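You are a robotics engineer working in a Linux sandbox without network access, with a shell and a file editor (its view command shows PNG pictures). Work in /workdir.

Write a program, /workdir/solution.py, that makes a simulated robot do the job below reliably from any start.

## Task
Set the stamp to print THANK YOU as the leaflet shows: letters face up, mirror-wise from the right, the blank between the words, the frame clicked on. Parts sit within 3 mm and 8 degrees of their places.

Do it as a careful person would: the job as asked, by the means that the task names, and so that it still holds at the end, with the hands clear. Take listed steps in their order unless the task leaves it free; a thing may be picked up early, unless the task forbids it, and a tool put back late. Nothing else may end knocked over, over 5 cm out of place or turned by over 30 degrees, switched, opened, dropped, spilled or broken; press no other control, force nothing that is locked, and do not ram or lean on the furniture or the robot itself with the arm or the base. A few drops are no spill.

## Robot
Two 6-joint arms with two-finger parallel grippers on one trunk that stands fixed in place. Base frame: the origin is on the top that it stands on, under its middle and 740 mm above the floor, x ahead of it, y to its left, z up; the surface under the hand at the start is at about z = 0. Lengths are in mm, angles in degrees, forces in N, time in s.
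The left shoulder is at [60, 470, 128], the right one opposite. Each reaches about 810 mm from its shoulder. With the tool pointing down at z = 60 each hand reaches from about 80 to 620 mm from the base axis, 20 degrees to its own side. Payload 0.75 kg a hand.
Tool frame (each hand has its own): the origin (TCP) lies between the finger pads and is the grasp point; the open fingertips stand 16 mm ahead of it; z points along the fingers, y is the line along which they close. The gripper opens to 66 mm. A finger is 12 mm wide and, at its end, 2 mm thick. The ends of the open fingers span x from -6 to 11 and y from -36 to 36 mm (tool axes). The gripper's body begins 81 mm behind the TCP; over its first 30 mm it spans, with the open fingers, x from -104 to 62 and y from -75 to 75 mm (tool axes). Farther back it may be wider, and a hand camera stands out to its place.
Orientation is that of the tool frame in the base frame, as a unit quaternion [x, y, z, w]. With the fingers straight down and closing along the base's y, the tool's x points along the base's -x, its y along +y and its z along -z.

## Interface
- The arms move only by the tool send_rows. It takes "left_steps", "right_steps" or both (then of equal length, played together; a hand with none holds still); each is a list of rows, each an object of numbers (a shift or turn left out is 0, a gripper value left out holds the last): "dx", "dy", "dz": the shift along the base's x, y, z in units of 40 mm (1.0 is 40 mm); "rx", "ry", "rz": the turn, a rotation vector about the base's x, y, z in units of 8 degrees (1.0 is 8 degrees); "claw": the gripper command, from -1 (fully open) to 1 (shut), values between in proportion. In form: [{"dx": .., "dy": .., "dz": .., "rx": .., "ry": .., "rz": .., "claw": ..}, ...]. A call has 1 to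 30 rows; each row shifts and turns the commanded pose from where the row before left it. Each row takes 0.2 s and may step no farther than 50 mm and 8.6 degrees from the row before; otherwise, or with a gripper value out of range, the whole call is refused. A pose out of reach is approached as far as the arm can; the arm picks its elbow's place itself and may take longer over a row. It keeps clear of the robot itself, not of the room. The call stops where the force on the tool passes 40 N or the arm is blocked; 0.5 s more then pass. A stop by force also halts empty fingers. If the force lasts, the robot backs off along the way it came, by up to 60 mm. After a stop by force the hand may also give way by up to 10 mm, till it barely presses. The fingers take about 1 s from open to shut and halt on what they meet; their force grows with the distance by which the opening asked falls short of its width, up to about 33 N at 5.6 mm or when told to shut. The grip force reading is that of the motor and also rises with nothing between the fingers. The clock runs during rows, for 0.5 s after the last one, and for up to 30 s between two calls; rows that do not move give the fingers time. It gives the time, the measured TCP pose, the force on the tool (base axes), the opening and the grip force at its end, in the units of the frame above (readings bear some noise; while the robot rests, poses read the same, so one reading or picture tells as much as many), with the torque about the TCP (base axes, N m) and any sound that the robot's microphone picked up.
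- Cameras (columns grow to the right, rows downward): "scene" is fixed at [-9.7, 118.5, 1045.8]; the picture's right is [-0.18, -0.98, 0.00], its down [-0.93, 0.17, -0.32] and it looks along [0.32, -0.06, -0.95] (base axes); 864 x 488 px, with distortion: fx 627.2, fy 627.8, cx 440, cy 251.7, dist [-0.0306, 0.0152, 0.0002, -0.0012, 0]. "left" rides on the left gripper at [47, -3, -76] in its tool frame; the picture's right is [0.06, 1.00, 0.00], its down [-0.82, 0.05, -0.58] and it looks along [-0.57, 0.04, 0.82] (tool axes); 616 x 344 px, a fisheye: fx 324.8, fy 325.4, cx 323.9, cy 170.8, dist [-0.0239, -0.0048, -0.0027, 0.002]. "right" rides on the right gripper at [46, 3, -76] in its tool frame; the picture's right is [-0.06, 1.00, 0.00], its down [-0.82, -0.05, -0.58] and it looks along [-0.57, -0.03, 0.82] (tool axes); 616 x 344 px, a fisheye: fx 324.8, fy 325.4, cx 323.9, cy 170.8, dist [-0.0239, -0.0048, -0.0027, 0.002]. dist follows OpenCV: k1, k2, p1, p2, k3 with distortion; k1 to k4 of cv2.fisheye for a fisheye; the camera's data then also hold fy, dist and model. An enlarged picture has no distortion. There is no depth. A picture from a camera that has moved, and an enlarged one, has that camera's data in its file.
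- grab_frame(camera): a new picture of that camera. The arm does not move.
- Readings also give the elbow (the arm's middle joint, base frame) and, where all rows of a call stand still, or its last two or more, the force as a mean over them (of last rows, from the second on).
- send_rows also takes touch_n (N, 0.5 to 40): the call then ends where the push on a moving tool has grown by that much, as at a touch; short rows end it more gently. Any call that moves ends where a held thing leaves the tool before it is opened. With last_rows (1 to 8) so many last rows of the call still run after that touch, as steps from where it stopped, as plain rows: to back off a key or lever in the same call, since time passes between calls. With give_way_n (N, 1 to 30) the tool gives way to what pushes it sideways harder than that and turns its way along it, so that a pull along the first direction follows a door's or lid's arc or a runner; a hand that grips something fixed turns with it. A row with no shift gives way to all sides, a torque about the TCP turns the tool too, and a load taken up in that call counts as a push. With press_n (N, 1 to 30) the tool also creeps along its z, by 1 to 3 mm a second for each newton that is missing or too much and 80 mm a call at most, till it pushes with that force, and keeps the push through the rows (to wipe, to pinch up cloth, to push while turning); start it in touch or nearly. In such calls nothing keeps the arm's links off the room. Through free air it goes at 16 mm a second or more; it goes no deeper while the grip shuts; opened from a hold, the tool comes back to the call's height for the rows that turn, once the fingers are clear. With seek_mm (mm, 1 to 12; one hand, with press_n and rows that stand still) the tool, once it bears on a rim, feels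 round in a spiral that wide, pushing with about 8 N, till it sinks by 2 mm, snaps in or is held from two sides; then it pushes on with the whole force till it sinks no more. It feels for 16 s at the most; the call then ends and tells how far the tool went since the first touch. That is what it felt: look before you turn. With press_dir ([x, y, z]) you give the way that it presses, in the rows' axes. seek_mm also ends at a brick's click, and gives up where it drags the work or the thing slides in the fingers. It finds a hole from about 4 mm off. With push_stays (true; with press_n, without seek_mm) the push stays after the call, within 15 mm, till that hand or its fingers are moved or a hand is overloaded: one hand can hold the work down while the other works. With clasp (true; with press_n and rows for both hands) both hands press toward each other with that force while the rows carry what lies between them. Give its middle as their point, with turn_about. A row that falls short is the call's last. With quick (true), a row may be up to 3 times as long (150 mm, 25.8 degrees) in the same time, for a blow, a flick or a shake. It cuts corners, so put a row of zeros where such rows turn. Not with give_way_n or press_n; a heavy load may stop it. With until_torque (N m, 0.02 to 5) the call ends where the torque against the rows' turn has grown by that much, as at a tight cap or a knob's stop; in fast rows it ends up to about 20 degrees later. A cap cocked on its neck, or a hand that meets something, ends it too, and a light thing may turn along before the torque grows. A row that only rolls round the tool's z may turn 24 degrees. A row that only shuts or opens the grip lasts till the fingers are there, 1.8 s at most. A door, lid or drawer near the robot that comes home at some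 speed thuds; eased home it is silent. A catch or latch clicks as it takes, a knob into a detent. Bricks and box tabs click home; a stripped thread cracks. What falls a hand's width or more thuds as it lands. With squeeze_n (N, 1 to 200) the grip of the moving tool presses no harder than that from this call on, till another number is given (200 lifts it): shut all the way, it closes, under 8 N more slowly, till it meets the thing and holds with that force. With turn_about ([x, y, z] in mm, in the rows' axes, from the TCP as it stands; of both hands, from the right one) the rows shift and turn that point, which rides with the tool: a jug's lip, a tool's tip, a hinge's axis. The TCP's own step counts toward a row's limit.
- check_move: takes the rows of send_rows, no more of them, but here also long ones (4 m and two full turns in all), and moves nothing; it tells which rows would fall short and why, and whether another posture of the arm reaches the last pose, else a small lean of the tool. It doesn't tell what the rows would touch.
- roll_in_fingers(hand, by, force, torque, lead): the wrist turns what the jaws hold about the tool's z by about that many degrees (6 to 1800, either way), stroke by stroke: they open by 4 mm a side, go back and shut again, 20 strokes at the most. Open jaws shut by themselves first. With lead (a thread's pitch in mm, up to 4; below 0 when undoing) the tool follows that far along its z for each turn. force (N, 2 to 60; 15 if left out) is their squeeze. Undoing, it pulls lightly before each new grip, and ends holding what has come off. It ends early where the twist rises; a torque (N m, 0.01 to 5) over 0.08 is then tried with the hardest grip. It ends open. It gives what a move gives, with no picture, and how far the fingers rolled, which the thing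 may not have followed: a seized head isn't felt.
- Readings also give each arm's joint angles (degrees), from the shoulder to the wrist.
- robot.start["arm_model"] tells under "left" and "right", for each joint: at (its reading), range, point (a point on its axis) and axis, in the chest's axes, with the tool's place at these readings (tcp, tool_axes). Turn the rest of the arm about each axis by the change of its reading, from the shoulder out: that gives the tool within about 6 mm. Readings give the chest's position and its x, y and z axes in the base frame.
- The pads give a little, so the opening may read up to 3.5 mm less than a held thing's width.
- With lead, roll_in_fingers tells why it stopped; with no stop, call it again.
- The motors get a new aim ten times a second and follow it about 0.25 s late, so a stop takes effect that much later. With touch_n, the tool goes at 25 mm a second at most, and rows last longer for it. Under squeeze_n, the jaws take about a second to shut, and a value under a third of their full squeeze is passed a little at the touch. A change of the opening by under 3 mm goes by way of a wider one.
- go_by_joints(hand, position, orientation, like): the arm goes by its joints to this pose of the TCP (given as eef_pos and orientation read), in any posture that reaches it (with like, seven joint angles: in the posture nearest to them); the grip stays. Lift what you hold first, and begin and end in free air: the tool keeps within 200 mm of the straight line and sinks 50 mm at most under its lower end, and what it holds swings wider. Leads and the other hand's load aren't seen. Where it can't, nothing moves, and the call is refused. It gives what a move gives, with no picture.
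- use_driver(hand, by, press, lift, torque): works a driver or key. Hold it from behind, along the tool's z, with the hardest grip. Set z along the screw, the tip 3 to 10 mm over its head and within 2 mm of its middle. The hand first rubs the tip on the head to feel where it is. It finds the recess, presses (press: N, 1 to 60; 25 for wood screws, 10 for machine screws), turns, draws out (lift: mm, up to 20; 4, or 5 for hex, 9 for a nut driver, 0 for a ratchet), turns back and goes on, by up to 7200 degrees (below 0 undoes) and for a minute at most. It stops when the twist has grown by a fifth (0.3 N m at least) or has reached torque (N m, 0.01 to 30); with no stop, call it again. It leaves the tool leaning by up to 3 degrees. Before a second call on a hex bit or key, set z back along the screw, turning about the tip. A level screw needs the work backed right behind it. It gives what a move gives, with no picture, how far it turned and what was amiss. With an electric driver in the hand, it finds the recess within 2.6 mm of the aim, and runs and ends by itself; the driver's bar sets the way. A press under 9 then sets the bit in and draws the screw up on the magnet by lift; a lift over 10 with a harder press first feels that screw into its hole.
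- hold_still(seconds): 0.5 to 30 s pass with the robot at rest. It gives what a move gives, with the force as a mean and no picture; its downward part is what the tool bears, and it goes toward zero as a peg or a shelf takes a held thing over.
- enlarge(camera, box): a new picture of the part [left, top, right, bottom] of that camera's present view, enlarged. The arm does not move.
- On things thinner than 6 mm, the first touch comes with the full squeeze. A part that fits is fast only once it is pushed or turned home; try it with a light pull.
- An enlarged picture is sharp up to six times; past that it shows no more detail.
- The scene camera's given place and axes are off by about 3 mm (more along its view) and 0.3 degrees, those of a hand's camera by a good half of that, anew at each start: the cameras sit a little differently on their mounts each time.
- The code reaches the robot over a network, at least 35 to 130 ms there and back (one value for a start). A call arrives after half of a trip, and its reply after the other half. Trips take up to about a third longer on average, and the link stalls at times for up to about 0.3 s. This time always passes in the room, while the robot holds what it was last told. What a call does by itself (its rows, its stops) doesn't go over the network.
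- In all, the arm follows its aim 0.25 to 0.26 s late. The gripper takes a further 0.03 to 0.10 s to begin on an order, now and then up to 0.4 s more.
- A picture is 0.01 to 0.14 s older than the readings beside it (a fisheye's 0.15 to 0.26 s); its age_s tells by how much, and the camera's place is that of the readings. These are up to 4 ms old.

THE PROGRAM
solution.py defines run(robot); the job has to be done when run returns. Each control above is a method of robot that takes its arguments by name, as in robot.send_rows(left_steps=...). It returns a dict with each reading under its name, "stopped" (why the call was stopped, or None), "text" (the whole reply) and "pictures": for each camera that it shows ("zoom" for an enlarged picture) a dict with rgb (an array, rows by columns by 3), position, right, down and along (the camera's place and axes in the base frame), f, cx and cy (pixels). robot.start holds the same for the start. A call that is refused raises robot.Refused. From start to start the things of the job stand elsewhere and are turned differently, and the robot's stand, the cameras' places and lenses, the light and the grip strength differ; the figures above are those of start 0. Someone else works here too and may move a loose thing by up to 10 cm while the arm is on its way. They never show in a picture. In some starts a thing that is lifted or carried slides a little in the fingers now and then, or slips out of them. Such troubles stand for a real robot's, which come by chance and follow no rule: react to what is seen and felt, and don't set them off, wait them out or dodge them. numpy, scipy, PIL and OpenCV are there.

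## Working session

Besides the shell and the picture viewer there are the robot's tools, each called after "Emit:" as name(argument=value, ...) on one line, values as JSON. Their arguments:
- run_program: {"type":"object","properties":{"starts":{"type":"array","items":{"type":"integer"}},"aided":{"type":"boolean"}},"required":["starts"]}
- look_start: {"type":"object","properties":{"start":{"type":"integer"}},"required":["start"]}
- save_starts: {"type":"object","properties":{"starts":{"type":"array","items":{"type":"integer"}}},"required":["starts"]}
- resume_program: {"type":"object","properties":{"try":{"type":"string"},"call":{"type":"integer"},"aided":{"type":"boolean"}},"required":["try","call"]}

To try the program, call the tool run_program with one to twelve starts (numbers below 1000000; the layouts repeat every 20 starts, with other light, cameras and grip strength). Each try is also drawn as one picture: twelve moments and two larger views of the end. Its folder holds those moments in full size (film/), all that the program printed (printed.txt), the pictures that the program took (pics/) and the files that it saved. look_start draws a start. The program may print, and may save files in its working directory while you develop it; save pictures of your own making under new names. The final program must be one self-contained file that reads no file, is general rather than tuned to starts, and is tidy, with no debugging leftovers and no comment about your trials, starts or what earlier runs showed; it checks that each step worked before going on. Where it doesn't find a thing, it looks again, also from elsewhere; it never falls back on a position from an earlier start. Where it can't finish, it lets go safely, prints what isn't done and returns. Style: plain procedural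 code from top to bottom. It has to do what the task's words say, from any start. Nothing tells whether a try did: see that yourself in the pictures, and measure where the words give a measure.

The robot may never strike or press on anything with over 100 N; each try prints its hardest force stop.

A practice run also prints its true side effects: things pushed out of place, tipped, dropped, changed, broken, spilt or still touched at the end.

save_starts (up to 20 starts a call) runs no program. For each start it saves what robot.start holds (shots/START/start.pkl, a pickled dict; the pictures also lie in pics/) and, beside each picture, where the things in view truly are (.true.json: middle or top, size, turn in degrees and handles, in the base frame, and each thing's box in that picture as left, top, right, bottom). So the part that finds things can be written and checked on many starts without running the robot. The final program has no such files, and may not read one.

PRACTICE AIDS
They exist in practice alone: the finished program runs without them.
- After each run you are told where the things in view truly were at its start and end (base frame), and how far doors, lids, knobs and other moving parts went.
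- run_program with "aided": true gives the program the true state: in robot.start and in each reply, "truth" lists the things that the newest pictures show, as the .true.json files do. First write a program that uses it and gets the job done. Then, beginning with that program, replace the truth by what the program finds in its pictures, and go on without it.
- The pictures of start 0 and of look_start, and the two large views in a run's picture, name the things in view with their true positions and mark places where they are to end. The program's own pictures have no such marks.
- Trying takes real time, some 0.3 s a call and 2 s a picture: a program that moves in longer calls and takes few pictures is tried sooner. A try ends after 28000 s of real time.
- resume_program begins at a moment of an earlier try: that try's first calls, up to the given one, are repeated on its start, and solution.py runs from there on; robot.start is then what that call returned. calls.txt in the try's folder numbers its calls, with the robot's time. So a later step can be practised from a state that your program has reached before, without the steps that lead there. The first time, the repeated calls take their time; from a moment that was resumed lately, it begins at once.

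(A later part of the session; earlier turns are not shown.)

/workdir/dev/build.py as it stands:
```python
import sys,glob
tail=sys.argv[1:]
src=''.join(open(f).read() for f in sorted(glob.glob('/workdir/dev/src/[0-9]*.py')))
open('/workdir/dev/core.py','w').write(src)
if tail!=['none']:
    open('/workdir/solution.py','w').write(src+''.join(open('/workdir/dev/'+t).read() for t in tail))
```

Emit:
run_program(starts=[1,6,0,3], aided=true)

```text
start 1: the program ran to its end; ended at 1203 s after 515 calls; force stops 0; side effects: none; picture: runs/010_start1/film.png
truly, at the start (base frame, mm): letter holder middle [192.0, 35.0, 23.0], turned 21.0 degrees; letter t block middle [159.0, -288.0, 15.0], turned -122.0 degrees; letter h block middle [299.0, 152.0, 24.0], turned -168.0 degrees; letter a block middle [149.0, -73.0, 15.0], turned 24.0 degrees; letter n block middle [374.0, 156.0, 24.0], turned 142.0 degrees; letter k block middle [429.0, -238.0, 24.0], turned 175.0 degrees; blank spacer block middle [228.0, 226.0, 22.0], turned 43.0 degrees; letter y block middle [281.0, -117.0, 24.0], turned 171.0 degrees; letter o block middle [234.0, -185.0, 24.0], turned -62.0 degrees; letter u block middle [417.0, 241.0, 24.0], turned -129.0 degrees; retaining frame middle [385.0, -25.0, 20.0], turned -90.0 degrees; stamp project board middle [340.0, -25.0, 9.0], turned -90.0 degrees; letter s block middle [275.0, 235.0, 24.0], turned -99.0 degrees; letter l block middle [340.0, -235.0, 24.0], turned 94.0 degrees; letter e block middle [275.0, -285.0, 24.0], turned -84.0 degrees; stamp leaflet middle [601.0, 71.0, 133.0], turned -92.0 degrees
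truly, at the end (base frame, mm): letter holder middle [192.0, 34.0, 23.0], turned 22.0 degrees; letter t block middle [258.0, 70.0, 40.0], turned 22.0 degrees; letter h block middle [241.0, 63.0, 39.0], turned 22.0 degrees; letter a block middle [223.0, 56.0, 38.0], turned 22.0 degrees; letter n block middle [206.0, 49.0, 37.0], turned -158.0 degrees; letter k block middle [188.0, 42.0, 35.0], turned 22.0 degrees; blank spacer block middle [171.0, 34.0, 33.0], turned 22.0 degrees; letter y block middle [154.0, 27.0, 33.0], turned 22.0 degrees; letter o block middle [136.0, 21.0, 32.0], turned -158.0 degrees; letter u block middle [119.0, 14.0, 31.0], turned 22.0 degrees; retaining frame middle [169.0, 94.0, 9.0], turned -159.0 degrees; teal t-shirt middle [359.0, -528.0, 36.0], its own corners (two of the hem, then the upper outer ends) [[355.0, -449.0, 5.0], [363.0, -521.0, 5.0], [261.0, -577.0, 5.0], [436.0, -473.0, 5.0]], the middle of its top edge [336.0, -612.0, 9.0], 20% lying open; shirt basket middle [350.0, -525.0, 25.0], turned -180.0 degrees; letter e block middle [275.0, -285.0, 24.0], turned -84.0 degrees; letter s block middle [275.0, 235.0, 24.0], turned -99.0 degrees; letter l block middle [340.0, -235.0, 24.0], turned 94.0 degrees
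Looking again: the holder has moved
Looking again: stopped in row 14 (right hand): the held thing left the tool; the commanded pose is now the measured one
Looking again: stopped in row 5 (right hand): the held thing left the tool; the commanded pose is now the measured one
Looking again: there is no way to grip the frame
Looking again: there is no way to grip the frame
Looking again: there is no way to grip the frame
Looking again: there is no way to grip the frame
Not done: the frame
time 1202.6 calls 515 cpu 605

start 6: the program ran to its end; ended at 581 s after 241 calls; force stops 0; side effects: none; picture: runs/010_start6/film.png
truly, at the start (base frame, mm): letter holder middle [282.0, -25.0, 25.0], turned -90.0 degrees; letter t block middle [161.0, -58.0, 15.0], turned -11.0 degrees; letter h block middle [123.0, 84.0, 15.0], turned 177.0 degrees; letter a block middle [452.0, -189.0, 24.0], turned -117.0 degrees; letter n block middle [450.0, 97.0, 24.0], turned -163.0 degrees; letter k block middle [339.0, -196.0, 24.0], turned 110.0 degrees; blank spacer block middle [370.0, 306.0, 13.0], turned -90.0 degrees; letter y block middle [151.0, -5.0, 15.0], turned -156.0 degrees; letter o block middle [317.0, -305.0, 24.0], turned -29.0 degrees; letter u block middle [111.0, -9.0, 15.0], turned -147.0 degrees; retaining frame middle [385.0, -25.0, 20.0], turned -90.0 degrees; stamp project board middle [340.0, -25.0, 9.0], turned -90.0 degrees; letter l block middle [340.0, -235.0, 24.0], turned 94.0 degrees; letter s block middle [275.0, 235.0, 24.0], turned -99.0 degrees; letter e block middle [275.0, -285.0, 24.0], turned -84.0 degrees; stamp leaflet middle [590.0, 82.0, 133.0], turned -93.0 degrees
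truly, at the end (base frame, mm): letter holder middle [289.0, -40.0, 25.0], turned -89.0 degrees; letter t block middle [298.0, -116.0, 38.0], turned -89.0 degrees; letter h block middle [298.0, -97.0, 38.0], turned -89.0 degrees; letter a block middle [297.0, -78.0, 38.0], turned -89.0 degrees; letter n block middle [297.0, -59.0, 38.0], turned 91.0 degrees; letter k block middle [297.0, -40.0, 38.0], turned -89.0 degrees; blank spacer block middle [370.0, 306.0, 13.0], turned -90.0 degrees; letter y block middle [151.0, -5.0, 15.0], turned -156.0 degrees; letter o block middle [317.0, -305.0, 24.0], turned -29.0 degrees; letter u block middle [111.0, -9.0, 15.0], turned -147.0 degrees; retaining frame middle [385.0, -25.0, 20.0], turned -90.0 degrees; teal t-shirt middle [360.0, -528.0, 36.0], its own corners (two of the hem, then the upper outer ends) [[355.0, -449.0, 5.0], [363.0, -521.0, 5.0], [261.0, -577.0, 5.0], [436.0, -473.0, 5.0]], the middle of its top edge [336.0, -612.0, 9.0], 20% lying open; shirt basket middle [350.0, -525.0, 25.0], turned -180.0 degrees; letter e block middle [275.0, -285.0, 24.0], turned -84.0 degrees; letter s block middle [275.0, 235.0, 24.0], turned -99.0 degrees; letter l block middle [340.0, -235.0, 24.0], turned 94.0 degrees
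Looking again: there is no way to grip the block
Looking again: there is no way to grip the block
Looking again: there is no way to grip the block
Looking again: there is no way to grip the block
Not done: blank, Y, O, U, the frame
time 581.3 calls 241 cpu 322

start 0: the program ran to its end; ended at 831 s after 456 calls; force stops 0; side effects: none; picture: runs/010_start0/film.png
truly, at the start (base frame, mm): letter holder middle [239.0, -110.0, 25.0], turned -7.0 degrees; letter t block middle [463.0, -369.0, 15.0], turned -177.0 degrees; letter h block middle [311.0, 344.0, 15.0], turned 133.0 degrees; letter a block middle [433.0, -15.0, 24.0], turned -4.0 degrees; letter n block middle [317.0, 85.0, 24.0], turned -31.0 degrees; letter k block middle [356.0, -318.0, 24.0], turned -60.0 degrees; blank spacer block middle [280.0, 16.0, 22.0], turned -100.0 degrees; letter y block middle [482.0, -88.0, 7.0], turned 157.0 degrees; letter o block middle [459.0, 20.0, 24.0], turned 100.0 degrees; letter u block middle [237.0, 192.0, 24.0], turned -34.0 degrees; retaining frame middle [385.0, -25.0, 20.0], turned -90.0 degrees; letter s block middle [275.0, 235.0, 24.0], turned -99.0 degrees; stamp project board middle [340.0, -25.0, 9.0], turned -90.0 degrees; letter l block middle [340.0, -235.0, 24.0], turned 94.0 degrees; letter e block middle [275.0, -285.0, 24.0], turned -84.0 degrees; stamp leaflet middle [618.0, -96.0, 133.0], turned -89.0 degrees
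truly, at the end (base frame, mm): letter holder middle [241.0, -111.0, 25.0], turned -10.0 degrees; letter t block middle [316.0, -115.0, 38.0], turned -10.0 degrees; letter h block middle [297.0, -112.0, 38.0], turned -10.0 degrees; letter a block middle [279.0, -109.0, 38.0], turned -10.0 degrees; letter n block middle [261.0, -106.0, 38.0], turned 170.0 degrees; letter k block middle [242.0, -102.0, 38.0], turned -10.0 degrees; blank spacer block middle [224.0, -99.0, 36.0], turned 170.0 degrees; letter y block middle [205.0, -96.0, 38.0], turned -10.0 degrees; letter o block middle [187.0, -93.0, 38.0], turned 170.0 degrees; letter u block middle [168.0, -89.0, 38.0], turned -10.0 degrees; retaining frame middle [242.0, -103.0, 38.0], turned 170.0 degrees; teal t-shirt middle [360.0, -528.0, 36.0], its own corners (two of the hem, then the upper outer ends) [[355.0, -449.0, 5.0], [363.0, -521.0, 5.0], [261.0, -577.0, 5.0], [436.0, -473.0, 5.0]], the middle of its top edge [336.0, -612.0, 9.0], 20% lying open; shirt basket middle [350.0, -525.0, 25.0], turned -180.0 degrees; letter e block middle [275.0, -285.0, 24.0], turned -84.0 degrees; letter l block middle [340.0, -235.0, 24.0], turned 94.0 degrees; letter s block middle [275.0, 235.0, 24.0], turned -99.0 degrees
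Looking again: the load has shifted
Looking again: there is no way to grip the block
The stamp is set to THANK YOU and the frame is clicked on.
time 831.3 calls 456 cpu 214

start 3: the program ran to its end; ended at 1574 s after 438 calls; force stops 3, the hardest at 46 N; side effects: none; picture: runs/010_start3/film.png
truly, at the start (base frame, mm): letter holder middle [243.0, 44.0, 25.0], turned 170.0 degrees; letter t block middle [383.0, -297.0, 24.0], turned -45.0 degrees; letter h block middle [192.0, -54.0, 7.0], turned 52.0 degrees; letter a block middle [379.0, -227.0, 24.0], turned -177.0 degrees; letter n block middle [412.0, 94.0, 24.0], turned 43.0 degrees; letter k block middle [453.0, -3.0, 24.0], turned -52.0 degrees; blank spacer block middle [376.0, 239.0, 22.0], turned -118.0 degrees; letter y block middle [168.0, 170.0, 15.0], turned -128.0 degrees; letter o block middle [183.0, -218.0, 10.0], turned -93.0 degrees; letter u block middle [228.0, -136.0, 24.0], turned -125.0 degrees; retaining frame middle [389.0, -36.0, 20.0], turned -90.0 degrees; letter l block middle [345.0, -247.0, 24.0], turned 94.0 degrees; stamp project board middle [344.0, -37.0, 9.0], turned -90.0 degrees; letter e block middle [281.0, -297.0, 24.0], turned -84.0 degrees; letter s block middle [277.0, 223.0, 24.0], turned -99.0 degrees; stamp leaflet middle [587.0, -19.0, 133.0], turned -92.0 degrees
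truly, at the end (base frame, mm): letter holder middle [243.0, 41.0, 25.0], turned 170.0 degrees; letter t block middle [187.0, 43.0, 38.0], turned 170.0 degrees; letter h block middle [207.0, 430.0, 7.0], turned -119.0 degrees; letter a block middle [379.0, -228.0, 24.0], turned -177.0 degrees; letter n block middle [412.0, 94.0, 24.0], turned 43.0 degrees; letter k block middle [453.0, -3.0, 24.0], turned -52.0 degrees; blank spacer block middle [376.0, 238.0, 22.0], turned -118.0 degrees; letter y block middle [168.0, 170.0, 15.0], turned -128.0 degrees; letter o block middle [183.0, -218.0, 10.0], turned -93.0 degrees; letter u block middle [228.0, -137.0, 24.0], turned -125.0 degrees; retaining frame middle [389.0, -36.0, 20.0], turned -90.0 degrees; teal t-shirt middle [360.0, -528.0, 36.0], its own corners (two of the hem, then the upper outer ends) [[355.0, -449.0, 5.0], [363.0, -521.0, 5.0], [261.0, -577.0, 5.0], [436.0, -473.0, 5.0]], the middle of its top edge [336.0, -612.0, 9.0], 20% lying open; shirt basket middle [350.0, -525.0, 25.0], turned -180.0 degrees; letter e block middle [281.0, -297.0, 24.0], turned -84.0 degrees; letter l block middle [346.0, -247.0, 24.0], turned 94.0 degrees
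Looking again: a block has moved
Looking again: a block has moved
Looking again: a pose is out of reach
Looking again: a pose is out of reach
Looking again: stopped in row 3 (left hand): the force on the tool passed its limit at 44 N (the readings are from after the stop); the commanded pose is now the measured one
Looking again: the holder has moved
Looking again: stopped in row 3 (left hand): the force on the tool passed its limit at 46 N (the readings are from after the stop); the commanded pose is now the measured one
Looking again: stopped in row 3 (left hand): the force on the tool passed its limit at 43 N (the readings are from after the stop); the commanded pose is now the measured one
Looking again: stopped in row 1 (left hand): the held thing left the tool; the commanded pose is now the measured one
Looking again: a block has moved
Looking again: a block has moved
Looking again: stopped in row 7 (right hand): the arm was blocked (upper arm on something outside); the commanded pose is now the measured one
Looking again: stopped in row 9 (right hand): the arm was blocked (upper arm on something outside); the commanded pose is now the measured one
Traceback (most recent call last):
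  File "solution.py", line 1711, in run
    try: _run(Recorder(robot))
         ~~~~^^^^^^^^^^^^^^^^^
  File "solution.py", line 1601, in run
    next_step(job)
    ~~~~~~~~~^^^^^
  File "solution.py", line 1707, in next_step
    if DEV.t>LIMIT: raise SystemError('time limit')
                    ^^^^^^^^^^^^^^^^^^^^^^^^^^^^^^^
SystemError: time limit

time 1513.0 calls 438 cpu 1089
```

```bash
cd /workdir
cut -c1-230 runs/010_start0/log.txt | head -150
```

```text
[  6    4.4s cpu    2] survey 
[ 18    4.4s cpu   34] holder [ 241.9 -103.3   30.2] h-6.8 z[-0.01, 0.01, 1.0]
[ 18    4.4s cpu   34] frame frame [387.6 -25.3  17.8] h89.7 z[-0.01, 0.02, 1.0] cl0.00 sc0.00
[ 18    4.4s cpu   34] leaflet [521.6 -93.3   0. ] h-90.5 z[-0.87, 0.01, 0.5]
[ 18    4.4s cpu   34] board [340.8 -24.8   9. ] h90.2 z[0.0, 0.0, 1.0]
[ 18    4.4s cpu   34]    None [472.1 -96.2   7. ] h-11.5 z[0.78, 0.63, 0.0] cl0.00 sc0.83
[ 18    4.4s cpu   34]    blank [280.1  15.9   9. ] h79.7 z[-0.0, -0.0, 1.0] cl0.67 sc0.87
[ 18    4.4s cpu   34]    L [ 341.6 -235.     9. ] h95.7 z[0.0, -0.0, 1.0] cl1.00 sc0.90
[ 18    4.4s cpu   34]    T [ 461.4 -364.6    9. ] h-178.6 z[-0.0, -0.0, 1.0] cl1.00 sc0.90
[ 18    4.4s cpu   34]    E [ 276.6 -285.3    9. ] h-83.8 z[0.0, -0.0, 1.0] cl1.00 sc0.91
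[ 18    4.4s cpu   34]    H [310.6 343.8   0. ] h132.2 z[0.0, 0.0, 1.0] cl1.00 sc0.91
[ 18    4.4s cpu   34]    A [433.8 -14.7   9. ] h-3.1 z[0.0, -0.0, 1.0] cl1.00 sc0.92
[ 18    4.4s cpu   34]    N [317.1  85.    9. ] h149.7 z[0.0, -0.0, 1.0] cl1.00 sc0.93
[ 18    4.4s cpu   34]    O [459.6  20.6   9. ] h100.9 z[0.0, -0.0, 1.0] cl1.00 sc0.93
[ 18    4.4s cpu   34]    U [236.6 191.6   9. ] h-33.6 z[0.0, 0.0, 1.0] cl1.00 sc0.93
[ 18    4.4s cpu   34]    K [ 358.1 -318.1    9. ] h-59.3 z[0.0, -0.0, 1.0] cl1.00 sc0.94
[ 18    4.4s cpu   34]    S [274.5 235.    9. ] h-98.8 z[0.0, 0.0, 1.0] cl1.00 sc0.95
[ 18    4.4s cpu   34] = survey 
[ 18    4.4s cpu   34] calibrate_arm left
[ 20   43.6s cpu   34] = calibrate_arm bias [ 0.1  0.6  0.5 -0.9 -1.4 -0. ] mount [ 44.4  -1.9 -72.4]
[ 20   43.6s cpu   34] calibrate_arm right
[ 23   51.3s cpu   35] = calibrate_arm bias [ 0.2 -0.   0.   0.7 -0.7 -0. ] mount [ 46.1   2.9 -78.9]
[ 23   51.3s cpu   35] move_on T [ 461.4 -364.6    9. ] h-178.6 z[-0.0, -0.0, 1.0] cl1.00 sc0.90
[ 23   51.3s cpu   35]   = plan_move right cost 8 seat True grip [-3.   0.  31.5] h-0.0 z[0.0, 0.0, -1.0] tool [ 464.4 -364.5   40.5] h-178.6 z[0.0, 0.0, -1.0] -> [ 313.3 -111.5   52.6] h-6.8 z[0.01, -0.01, -1.0]
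[ 25   55.3s cpu   36]   = examine_block T [ 462.6 -365.4   -0. ] h-176.9 z[0.0, 0.0, 1.0] cl1.00 sc0.86 bias [ 0.3 -0.2  0.2  0.9 -0.7 -0. ]
[ 28   60.5s cpu   36]   = grasp True open 13.9 tool [ 464.7 -364.8   31.8] h-176.8 z[0.0, 0.0, -1.0]
[ 28   60.5s cpu   36]   insert 
[ 30   67.1s cpu   36]     = compare_with_seat err [ 1.1  0.3 35.1  0.2 -1.5 -0.2] held [-1.3  0.  -1.9 -0.3  0.7 -0.2] holder [ 239.7 -102.6   30.6] h-6.7 z[-0.0, 0.02, 1.0] sc [0.78, 0.78, 0.62]
[ 32   69.4s cpu   37]     = compare_with_seat err [-0.4 -0.3 11.8  0.3 -0.   0.1] held [-1.4  0.1 -2.  -0.3  0.5 -0.1] holder [ 239.7 -102.    30.9] h-6.8 z[-0.0, 0.02, 1.0] sc [0.78, 0.78, 0.78]
[ 34   71.6s cpu   37]     = compare_with_seat err [ 1.1  1.   0.5  2.7 -0.2 -0.4] held [-1.3 -1.  -2.3  1.9  0.4  0.5] holder [ 239.6 -101.6   30.6] h-6.9 z[0.0, 0.02, 1.0] sc [0.85, 0.75, 0.75]
[ 36   75.6s cpu   37]   = insert True
[ 37   75.6s cpu   37]   = confirm_seat [ 0.9 -0.5  1.5  0.4  0.5 -0. ] seated (0,) sc [0.77, 0.77, 0.9]
[ 37   75.6s cpu   37] move_on H [310.6 343.8   0. ] h132.2 z[0.0, 0.0, 1.0] cl1.00 sc0.91
[ 37   75.6s cpu   41]   = plan_move left cost 37 seat False grip [ 0.   3.  31.5] h-90.0 z[0.0, 0.0, -1.0] tool [308.4 341.7  31.5] h42.2 z[-0.0, -0.0, -1.0] -> [183.2  32.1  31.5] h120.0 z[0.0, 0.0, -1.0]
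[ 40   90.0s cpu   42]   = examine_block H [313.  346.5   0.3] h133.1 z[0.0, 0.0, 1.0] cl1.00 sc0.98 bias [ 0.1  0.4  1.  -0.5 -1.7  0.1]
[ 43   95.0s cpu   42]   = grasp True open 12.9 tool [312.3 347.   31.3] h43.9 z[-0.0, 0.0, -1.0]
[ 43   95.0s cpu   42]   set_down [181.7  34.7   0. ] h-150.0 z[0.0, 0.0, 1.0]
[ 48  103.9s cpu   42]   = set_down 
[ 48  103.9s cpu   42] move_on H [181.7  34.7   0. ] h-150.0 z[0.0, 0.0, 1.0] cl1.00 sc0.98
[ 48  103.9s cpu   42]   = plan_move right cost 8 seat True grip [-3.   0.  31.5] h-0.0 z[0.0, 0.0, -1.0] tool [184.3  36.2  31.5] h-150.0 z[0.0, 0.0, -1.0] -> [ 292.8 -108.    51.9] h-6.8 z[-0.0, -0.02, -1.0]
[ 51  111.7s cpu   43]   = examine_block H [182.1  33.3  -0.4] h-150.3 z[-0.01, 0.0, 1.0] cl1.00 sc0.93 bias [ 0.1 -0.3  0.2  1.3 -0.8 -0.2]
[ 54  117.1s cpu   43]   = grasp True open 13.9 tool [184.4  35.5  29.1] h-150.1 z[0.0, -0.0, -1.0]
[ 54  117.1s cpu   43]   insert 
[ 56  123.1s cpu   44]     = compare_with_seat err [ 1.3 -0.5 33.6 -0.6 -0.8 -0. ] held [-0.9 -0.1 -4.  -0.1  0.5 -0.1] holder [ 240.2 -101.1   32.2] h-6.9 z[-0.0, 0.01, 1.0] sc [0.78, 0.78, 0.65]
[ 58  125.5s cpu   44]     = compare_with_seat err [-0.5  0.  13.3  0.5  0.2  0.1] held [-1.  -0.1 -4.4  0.2 -0.1  0.3] holder [ 240.2 -100.8   32.5] h-6.9 z[0.0, 0.01, 1.0] sc [0.79, 0.8, 0.8]
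[ 60  127.7s cpu   44]     = compare_with_seat err [ 0.1  0.1 -0.9 -0.4  1.2  0.4] held [-1.7  0.1 -4.2 -0.5 -1.1 -0.3] holder [ 240.3 -100.7   32.3] h-6.9 z[-0.0, 0.01, 1.0] sc [0.78, 0.75, 0.75]
[ 62  131.7s cpu   44]   = insert True
[ 63  131.7s cpu   45]   = confirm_seat [ 1.   0.2  0.7  0.   1.  -0.3] seated (0, 1) sc [0.79, 0.79, 0.85]
[ 63  131.7s cpu   45] move_on A [433.8 -14.7   9. ] h-3.1 z[0.0, -0.0, 1.0] cl1.00 sc0.92
[ 63  131.7s cpu   45]   = plan_move right cost 36 seat True grip [-1.5  0.  31.8] h180.0 z[0.41, 0.0, -0.91] tool [432.3 -14.6  40.8] h176.9 z[0.41, -0.02, -0.91] -> [ 275.8 -105.    54.1] h173.4 z[0.4, -0.06, -0.91]
[ 65  138.1s cpu   48]   = examine_block A [432.1 -14.    8.2] h-3.8 z[-0.02, 0.0, 1.0] cl1.00 sc0.71 bias [-0.2 -0.3  0.1  2.  -0.5 -0.4]
[ 68  145.1s cpu   48]   = grasp True open 13.9 tool [430.4 -13.2  41.2] h176.2 z[0.43, -0.03, -0.9]
[ 68  145.1s cpu   48]   insert 
[ 70  147.9s cpu   48]     = compare_with_seat err [-2.8  2.1 32.2  1.   1.3  2.8] held [-1.2  0.2 -0.4 -1.6  2.  -1.5] holder [ 242.  -103.4   31.7] h-7.6 z[0.02, 0.01, 1.0] sc [0.82, 0.82, 0.52]
[ 72  149.9s cpu   48]     = compare_with_seat err [ 0.5 -0.7 15.8  0.  -0.4  0.1] held [-1.   0.1 -1.1 -1.4  1.5 -1.6] holder [ 242.3 -103.4   32.1] h-7.6 z[0.01, 0.01, 1.0] sc [0.7, 0.81, 0.81]
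[ 74  151.6s cpu   49]     = compare_with_seat err [-0.5  0.5 11.2  0.  -0.3 -0.5] held [-1.   0.  -1.1 -0.9  1.4 -1.3] holder [ 242.3 -103.5   31.9] h-7.7 z[0.01, 0.01, 1.0] sc [0.73, 0.79, 0.79]
[ 76  154.0s cpu   49] MISHAP the load has shifted
[ 76  154.0s cpu   49] recover 
[ 78  158.7s cpu   49]   survey 
[ 90  158.7s cpu   81]   holder [ 241.8 -102.9   31.5] h-6.8 z[-0.01, 0.01, 1.0]
[ 90  158.7s cpu   81]   frame frame [387.7 -25.3  17.6] h-90.3 z[-0.01, 0.03, 1.0] cl0.00 sc0.00
[ 90  158.7s cpu   81]   leaflet [521.6 -93.3   0. ] h-90.5 z[-0.87, 0.01, 0.5]
[ 90  158.7s cpu   81]   board [340.8 -24.8   9. ] h90.2 z[0.0, 0.0, 1.0]
[ 90  158.7s cpu   81]      None [472.1 -96.2   7. ] h-19.7 z[0.78, 0.63, 0.0] cl0.00 sc0.83
[ 90  158.7s cpu   81]      blank [280.1  15.9   9. ] h79.9 z[-0.0, -0.0, 1.0] cl0.67 sc0.87
[ 90  158.7s cpu   81]      L [ 341.7 -235.     9. ] h95.6 z[0.0, -0.0, 1.0] cl1.00 sc0.89
[ 90  158.7s cpu   81]      E [ 276.6 -285.4    9. ] h-84.2 z[0.0, -0.0, 1.0] cl1.00 sc0.90
[ 90  158.7s cpu   81]      O [459.6  20.6   9. ] h100.8 z[0.0, -0.0, 1.0] cl1.00 sc0.92
[ 90  158.7s cpu   81]      U [236.6 191.6   9. ] h-33.6 z[0.0, -0.0, 1.0] cl1.00 sc0.93
[ 90  158.7s cpu   81]      N [317.2  85.1   9. ] h149.8 z[0.0, -0.0, 1.0] cl1.00 sc0.93
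[ 90  158.7s cpu   81]      K [ 358.1 -318.1    9. ] h-59.6 z[0.0, -0.0, 1.0] cl1.00 sc0.94
[ 90  158.7s cpu   81]      S [274.5 235.    9. ] h-98.9 z[0.0, 0.0, 1.0] cl1.00 sc0.95
[ 90  158.7s cpu   81]   = survey 
[ 90  158.7s cpu   81]   set_aside 
[ 90  158.7s cpu   81]     set_down [181.7 104.    0. ] h60.0 z[0.0, 0.0, 1.0]
[ 95  202.0s cpu   81]     = set_down 
[ 95  202.0s cpu   81] move_on A [181.7 104.    0. ] h60.0 z[0.0, 0.0, 1.0] cl1.00 sc0.71
[ 95  202.0s cpu   81]   = plan_move right cost 22 seat True grip [-0.4  0.  31.9] h180.0 z[0.31, 0.0, -0.95] tool [181.5 103.7  31.9] h-120.0 z[0.15, 0.27, -0.95] -> [ 278.6 -107.    53.6] h173.4 z[0.31, -0.05, -0.95]
[ 97  203.7s cpu   82]   = examine_block A [180.  105.6  -0.6] h60.5 z[0.0, 0.0, 1.0] cl1.00 sc0.90 bias [-0.3 -0.5  0.2  1.8 -0.5 -0.6]
[100  208.6s cpu   82]   = grasp True open 13.9 tool [179.9 106.8  32.7] h-119.6 z[0.14, 0.27, -0.95]
[100  208.6s cpu   82]   insert 
[102  212.3s cpu   82]     = compare_with_seat err [ 0.2  0.2 35.2 -0.3 -0.7  0.5] held [-1.2 -0.3 -1.1  0.1  0.4 -0.1] holder [ 242.6 -103.5   32.7] h-7.3 z[0.01, 0.01, 1.0] sc [0.81, 0.81, 0.55]
[104  214.4s cpu   83]     = compare_with_seat err [-2.3  1.3 16.7  0.7 -0.2 -0.2] held [-1.  -0.1 -1.8 -0.1 -0.  -0.2] holder [ 242.7 -103.7   32.1] h-7.3 z[0.01, 0.01, 1.0] sc [0.79, 0.77, 0.77]
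[106  216.3s cpu   83]     = compare_with_seat err [ 0.4  0.6 11.3  0.5 -0.9 -0.1] held [-1.  -0.1 -1.9 -0.1 -0.1 -0. ] holder [ 243.1 -103.3   33. ] h-7.3 z[0.01, 0.01, 1.0] sc [0.79, 0.77, 0.77]
[108  218.6s cpu   83]     = compare_with_seat err [-0.1  1.3 11.   1.2 -1.2  0.4] held [-1.  -0.1 -1.9 -0.  -0.1 -0.2] holder [ 243.3 -103.4   32.8] h-7.3 z[0.01, 0.01, 1.0] sc [0.75, 0.75, 0.75]
[111  221.4s cpu   84]     = compare_with_seat err [ 0.2  2.8 13.   0.2 -0.   1.1] held [-1.  -0.1 -2.   0.1 -0.1  0. ] holder [ 243.8 -104.4   32.9] h-8.5 z[0.01, 0.01, 1.0] sc [0.77, 0.81, 0.81]
[114  224.1s cpu   84]     = compare_with_seat err [ 1.  -0.3 11.6  0.1  0.   0.7] held [-1.1 -0.1 -1.6 -0.1  0.1 -0.1] holder [ 244.  -104.5   33. ] h-8.5 z[0.01, 0.01, 1.0] sc [0.8, 0.79, 0.79]
[116  226.3s cpu   84]     = compare_with_seat err [ 2.7  2.8 11.5  0.8 -0.5 -0.4] held [-1.1 -0.3 -1.7  0.4  0.1  0.1] holder [ 244.5 -104.3   32.8] h-8.4 z[0.01, 0.01, 1.0] sc [0.76, 0.8, 0.8]
[119  229.1s cpu   84]     = compare_with_seat err [ 2.2  0.2 11.8 -0.1 -0.  -0. ] held [-1.1 -0.3 -1.6  0.4  0.1  0. ] holder [ 243.9 -104.2   32.8] h-8.5 z[0.01, 0.01, 1.0] sc [0.79, 0.8, 0.8]
[121  231.2s cpu   85]     = compare_with_seat err [ 1.8  3.1 11.8  1.  -0.5 -0. ] held [-1.  -0.3 -2.1  0.4 -0.2 -0. ] holder [ 244.2 -104.1   32.9] h-8.5 z[0.01, 0.01, 1.0] sc [0.77, 0.8, 0.8]
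[122  232.4s cpu   85]   = insert False
[122  232.4s cpu   85]   set_aside 
[122  232.4s cpu   85]     set_down [181.7 104.    0. ] h90.0 z[0.0, 0.0, 1.0]
[127  242.8s cpu   85]     = set_down 
[127  242.8s cpu   85] move_on A [181.7 104.    0. ] h90.0 z[0.0, 0.0, 1.0] cl1.00 sc0.90
[127  242.8s cpu   85]   = plan_move right cost 21 seat True grip [-0.4  0.  31.9] h180.0 z[0.31, 0.0, -0.95] tool [181.7 103.6  31.9] h-90.0 z[0.0, 0.31, -0.95] -> [ 281.2 -109.4   54.4] h171.7 z[0.3, -0.06, -0.95]
[129  244.2s cpu   86]   = examine_block A [182.1 105.7   0.3] h90.5 z[0.0, 0.01, 1.0] cl1.00 sc0.92 bias [-0.4 -0.7  0.5  1.9 -1.2 -1.1]
[132  249.4s cpu   86]   = grasp True open 13.9 tool [182.2 108.2  33.3] h-88.9 z[-0.0, 0.3, -0.95]
[132  249.4s cpu   86]   insert 
[134  254.1s cpu   86]     = compare_with_seat err [ 0.5 -0.7 37.1  0.3 -0.   0.1] held [ 1.4  0.2 -3.  -0.9  0.1 -0. ] holder [ 243.5 -103.9   33. ] h-7.8 z[0.01, 0.0, 1.0] sc [0.83, 0.83, 0.54]
[136  256.4s cpu   87]     = compare_with_seat err [-0.1  0.1 13.3  0.2 -1.1  0.1] held [ 0.8  0.2 -2.6 -1.  -1.   0.1] holder [ 243.9 -104.1   32.9] h-7.9 z[0.01, 0.0, 1.0] sc [0.82, 0.81, 0.81]
[138  258.6s cpu   87]     = compare_with_seat err [-1.7 -0.2 -0.1  0.2 -0.6  0.4] held [ 1.3  0.2 -3.2 -0.9 -0.4 -0.1] holder [ 244.4 -104.3   33.1] h-8.0 z[0.01, 0.0, 1.0] sc [0.77, 0.75, 0.75]
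[140  262.2s cpu   87]   = insert True
[141  262.2s cpu   87]   = confirm_seat [-2.1 -0.3  0.9  0.2  0.1  0.1] seated (0, 1, 2) sc [0.75, 0.75, 0.83]
[141  262.2s cpu   87] move_on N [317.2  85.1   9. ] h149.8 z[0.0, -0.0, 1.0] cl1.00 sc0.93
[141  262.2s cpu   91]   = plan_move left cost 36 seat False grip [-0.  -3.  31.5] h90.0 z[0.0, 0.0, -1.0] tool [318.7  87.7  40.5] h-120.2 z[-0.0, 0.0, -1.0] -> [181.7  31.7  31.5] h90.0 z[0.0, 0.0, -1.0]
[144  272.8s cpu   92]   = examine_block N [317.6  83.    8.6] h149.5 z[-0.0, -0.0, 1.0] cl1.00 sc1.01 bias [-0.   0.2  1.2 -0.4 -1.5 -0.1]
[147  277.8s cpu   92]   = grasp True open 12.9 tool [318.9  85.4  38.5] h-120.1 z[-0.0, 0.0, -1.0]
[147  277.8s cpu   92]   set_down [181.7  34.7   0. ] h0.0 z[0.0, 0.0, 1.0]
[152  289.0s cpu   92]   = set_down 
[152  289.0s cpu   92] move_on N [181.7  34.7   0. ] h0.0 z[0.0, 0.0, 1.0] cl1.00 sc1.01
[152  289.0s cpu   92]   = plan_move right cost 8 seat True grip [-3.   0.  31.5] h-0.0 z[0.0, 0.0, -1.0] tool [178.7  34.7  31.5] h-0.0 z[0.0, 0.0, -1.0] -> [ 259.4 -105.8   53.7] h-7.8 z[-0.01, -0.0, -1.0]
[155  298.9s cpu   93]   = examine_block N [184.8  33.8   0.7] h0.3 z[0.01, 0.0, 1.0] cl1.00 sc0.91 bias [-0.2 -0.7  0.6  1.6 -1.5 -0.7]
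[158  304.1s cpu   93]   = grasp True open 13.9 tool [183.2  34.6  31. ] h0.3 z[-0.01, -0.0, -1.0]
[158  304.1s cpu   93]   insert 
[160  307.0s cpu   94]     = compare_with_seat err [ 3.9 -3.9 31.7 -0.   0.5 -0.2] held [-0.9 -0.3 -3.9  0.7  0.1  0.3] holder [ 242.8 -101.8   32.5] h-7.8 z[-0.0, 0.0, 1.0] sc [0.77, 0.77, 0.63]
[162  309.4s cpu   94]     = compare_with_seat err [ 0.1  0.1 14.4  0.2 -0.1 -0.1] held [-1.  -0.2 -3.8  0.4 -0.1  0.3] holder [ 242.9 -101.5   32.7] h-7.8 z[-0.0, 0.0, 1.0] sc [0.84, 0.78, 0.78]
[164  311.7s cpu   95]     = compare_with_seat err [-0.6 -0.3 -0.8 -0.8  1.2  0.5] held [-1.9  0.3 -3.5 -0.6 -1.4 -0.4] holder [ 243.2 -101.6   32.9] h-7.7 z[-0.0, 0.0, 1.0] sc [0.76, 0.79, 0.79]
[166  315.6s cpu   95]   = insert True
[167  315.6s cpu   95]   = confirm_seat [0.5 0.1 0.9 0.1 0.7 0.3] seated (0, 1, 2, 3) sc [0.76, 0.76, 0.84]
[167  315.6s cpu   95] move_on K [ 358.1 -318.1    9. ] h-59.6 z[0.0, -0.0, 1.0] cl1.00 sc0.94
[167  315.6s cpu   95]   = plan_move right cost 7 seat True grip [-3.   0.  31.5] h-0.0 z[0.0, 0.0, -1.0] tool [ 356.6 -315.5   40.5] h-59.6 z[-0.0, 0.0, -1.0] -> [ 239.9 -100.9   54.3] h-7.7 z[0.0, -0.0, -1.0]
[169  318.7s cpu   96]   = examine_block K [ 358.  -317.1    9. ] h-59.0 z[0.0, -0.01, 1.0] cl1.00 sc0.90 bias [-0.1 -0.7  0.6  1.2 -1.5 -0.6]
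[172  324.0s cpu   96]   = grasp True open 13.9 tool [ 356.7 -314.2   39.5] h-59.3 z[-0.0, 0.01, -1.0]
[172  324.0s cpu   96]   insert 
[174  327.3s cpu   97]     = compare_with_seat err [-2.9 -0.6 35.8 -0.4  0.3 -0. ] held [ 0.6  0.  -4.  -0.3  0.4  0.1] holder [ 244.5 -102.6   32.9] h-7.7 z[-0.01, 0.0, 1.0] sc [0.82, 0.82, 0.66]
[176  329.6s cpu   97]     = compare_with_seat err [-1.   0.9 13.   0.2 -0.1  0.2] held [ 0.6  0.1 -4.  -0.5  0.2  0. ] holder [ 244.2 -102.2   32.8] h-7.7 z[-0.01, 0.01, 1.0] sc [0.84, 0.81, 0.81]
[178  332.0s cpu   97]     = compare_with_seat err [ 1.4 -0.7  0.5 -1.1 -0.3  0.2] held [ 1.   0.8 -5.  -1.9  0.1 -0.4] holder [ 244.4 -102.    32.8] h-7.9 z[-0.01, 0.01, 1.0] sc [0.78, 0.78, 0.78]
[180  335.6s cpu   97]   = insert True
[181  335.6s cpu   98]   = confirm_seat [ 1.4 -0.1  1.1  0.   0.2 -0.3] seated (0, 1, 2, 3, 4) sc [0.76, 0.76, 0.83]
[181  335.6s cpu   98] move_on blank [280.1  15.9   9. ] h79.9 z[-0.0, -0.0, 1.0] cl0.67 sc0.87
[181  335.6s cpu   98]   = plan_move right cost 13 seat True grip [ 1.9  0.  31.8] h180.0 z[0.1, 0.0, -0.99] tool [280.4  17.8  40.8] h-100.1 z[0.02, 0.1, -0.99] -> [223.6 -98.9  54. ] h-7.9 z[-0.1, 0.01, -1.0]
[183  339.9s cpu   98]   = examine_block blank [281.3  15.6   8.9] h81.3 z[0.0, -0.0, 1.0] cl1.00 sc0.84 bias [-0.1 -0.6  0.6  1.2 -1.3 -0.5]
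[188  348.6s cpu   98]   = grasp False open 25.8 tool [280.   10.5  73.3] h-98.2 z[0.02, 0.09, -1.0]
[188  348.6s cpu   98] move_on blank [281.3  15.6   8.9] h81.3 z[0.0, -0.0, 1.0] cl1.00 sc0.84
[188  348.6s cpu   99]   = plan_move right cost 13 seat True grip [-3.   0.  31.5] h-0.0 z[0.0, 0.0, -1.0] tool [280.9  12.6  40.4] h81.3 z[-0.0, 0.0, -1.0] -> [222.5 -98.7  53.7] h-7.9 z[0.01, -0.01, -1.0]
[190  355.0s cpu   99]   = examine_block blank [281.2  17.6   9.5] h81.4 z[-0.0, 0.01, 1.0] cl1.00 sc0.84 bias [-0.2 -0.6  0.7  1.4 -1.5 -0.7]
[193  359.9s cpu   99]   = grasp True open 13.9 tool [280.1  13.9  40.9] h81.2 z[0.0, -0.01, -1.0]
[193  359.9s cpu   99]   insert 
[196  369.9s cpu  100]     = compare_with_seat err [ 1.4  0.4 35.8 -0.5 -0.8 -0. ] held [ 0.5  0.  -2.9 -0.3  0.5 -0.1] holder [ 243.1 -102.2   32.3] h-7.9 z[-0.01, 0.0, 1.0] sc [0.79, 0.79, 0.62]
[198  372.2s cpu  101]     = compare_with_seat err [-0.5 -0.3 12.6  0.1 -0.6  0. ] held [ 0.4  0.1 -2.8 -0.6  0.5 -0.2] holder [ 243.4 -101.9   32.1] h-7.9 z[-0.0, 0.01, 1.0] sc [0.73, 0.79, 0.8]
[200  374.8s cpu  101]     = compare_with_seat err [ 1.6 -0.4  1.4  0.4  0.3 -0.7] held [ 1.   0.6 -4.5 -0.9 -0.6 -0.1] holder [ 243.5 -101.8   32. ] h-8.0 z[-0.0, 0.01, 1.0] sc [0.82, 0.75, 0.75]
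[202  378.4s cpu  101]   = insert True
[203  378.4s cpu  101]   = confirm_seat [ 0.9 -0.2  0.2 -0.   0.3 -1.3] seated (0, 1, 2, 3, 4, 5) sc [0.8, 0.81, 0.85]
[203  378.4s cpu  101] inspect None [472.1 -96.2   7. ] h-19.7 z[0.78, 0.63, 0.0] cl0.00 sc0.83
[205  381.4s cpu  103]   = examine_block None [475.3 -95.5   6.8] h157.8 z[0.76, 0.65, -0.01] cl0.00 sc0.83 bias [ 0.  -0.9  0.9  0.5 -1.8 -1.6]
[205  381.4s cpu  103] move_on None [475.3 -95.5   6.8] h157.8 z[0.76, 0.65, -0.01] cl0.00 sc0.83
[205  381.4s cpu  107]   = plan_move None
[205  381.4s cpu  107] MISHAP there is no way to grip the block
[205  381.4s cpu  107] recover 
```

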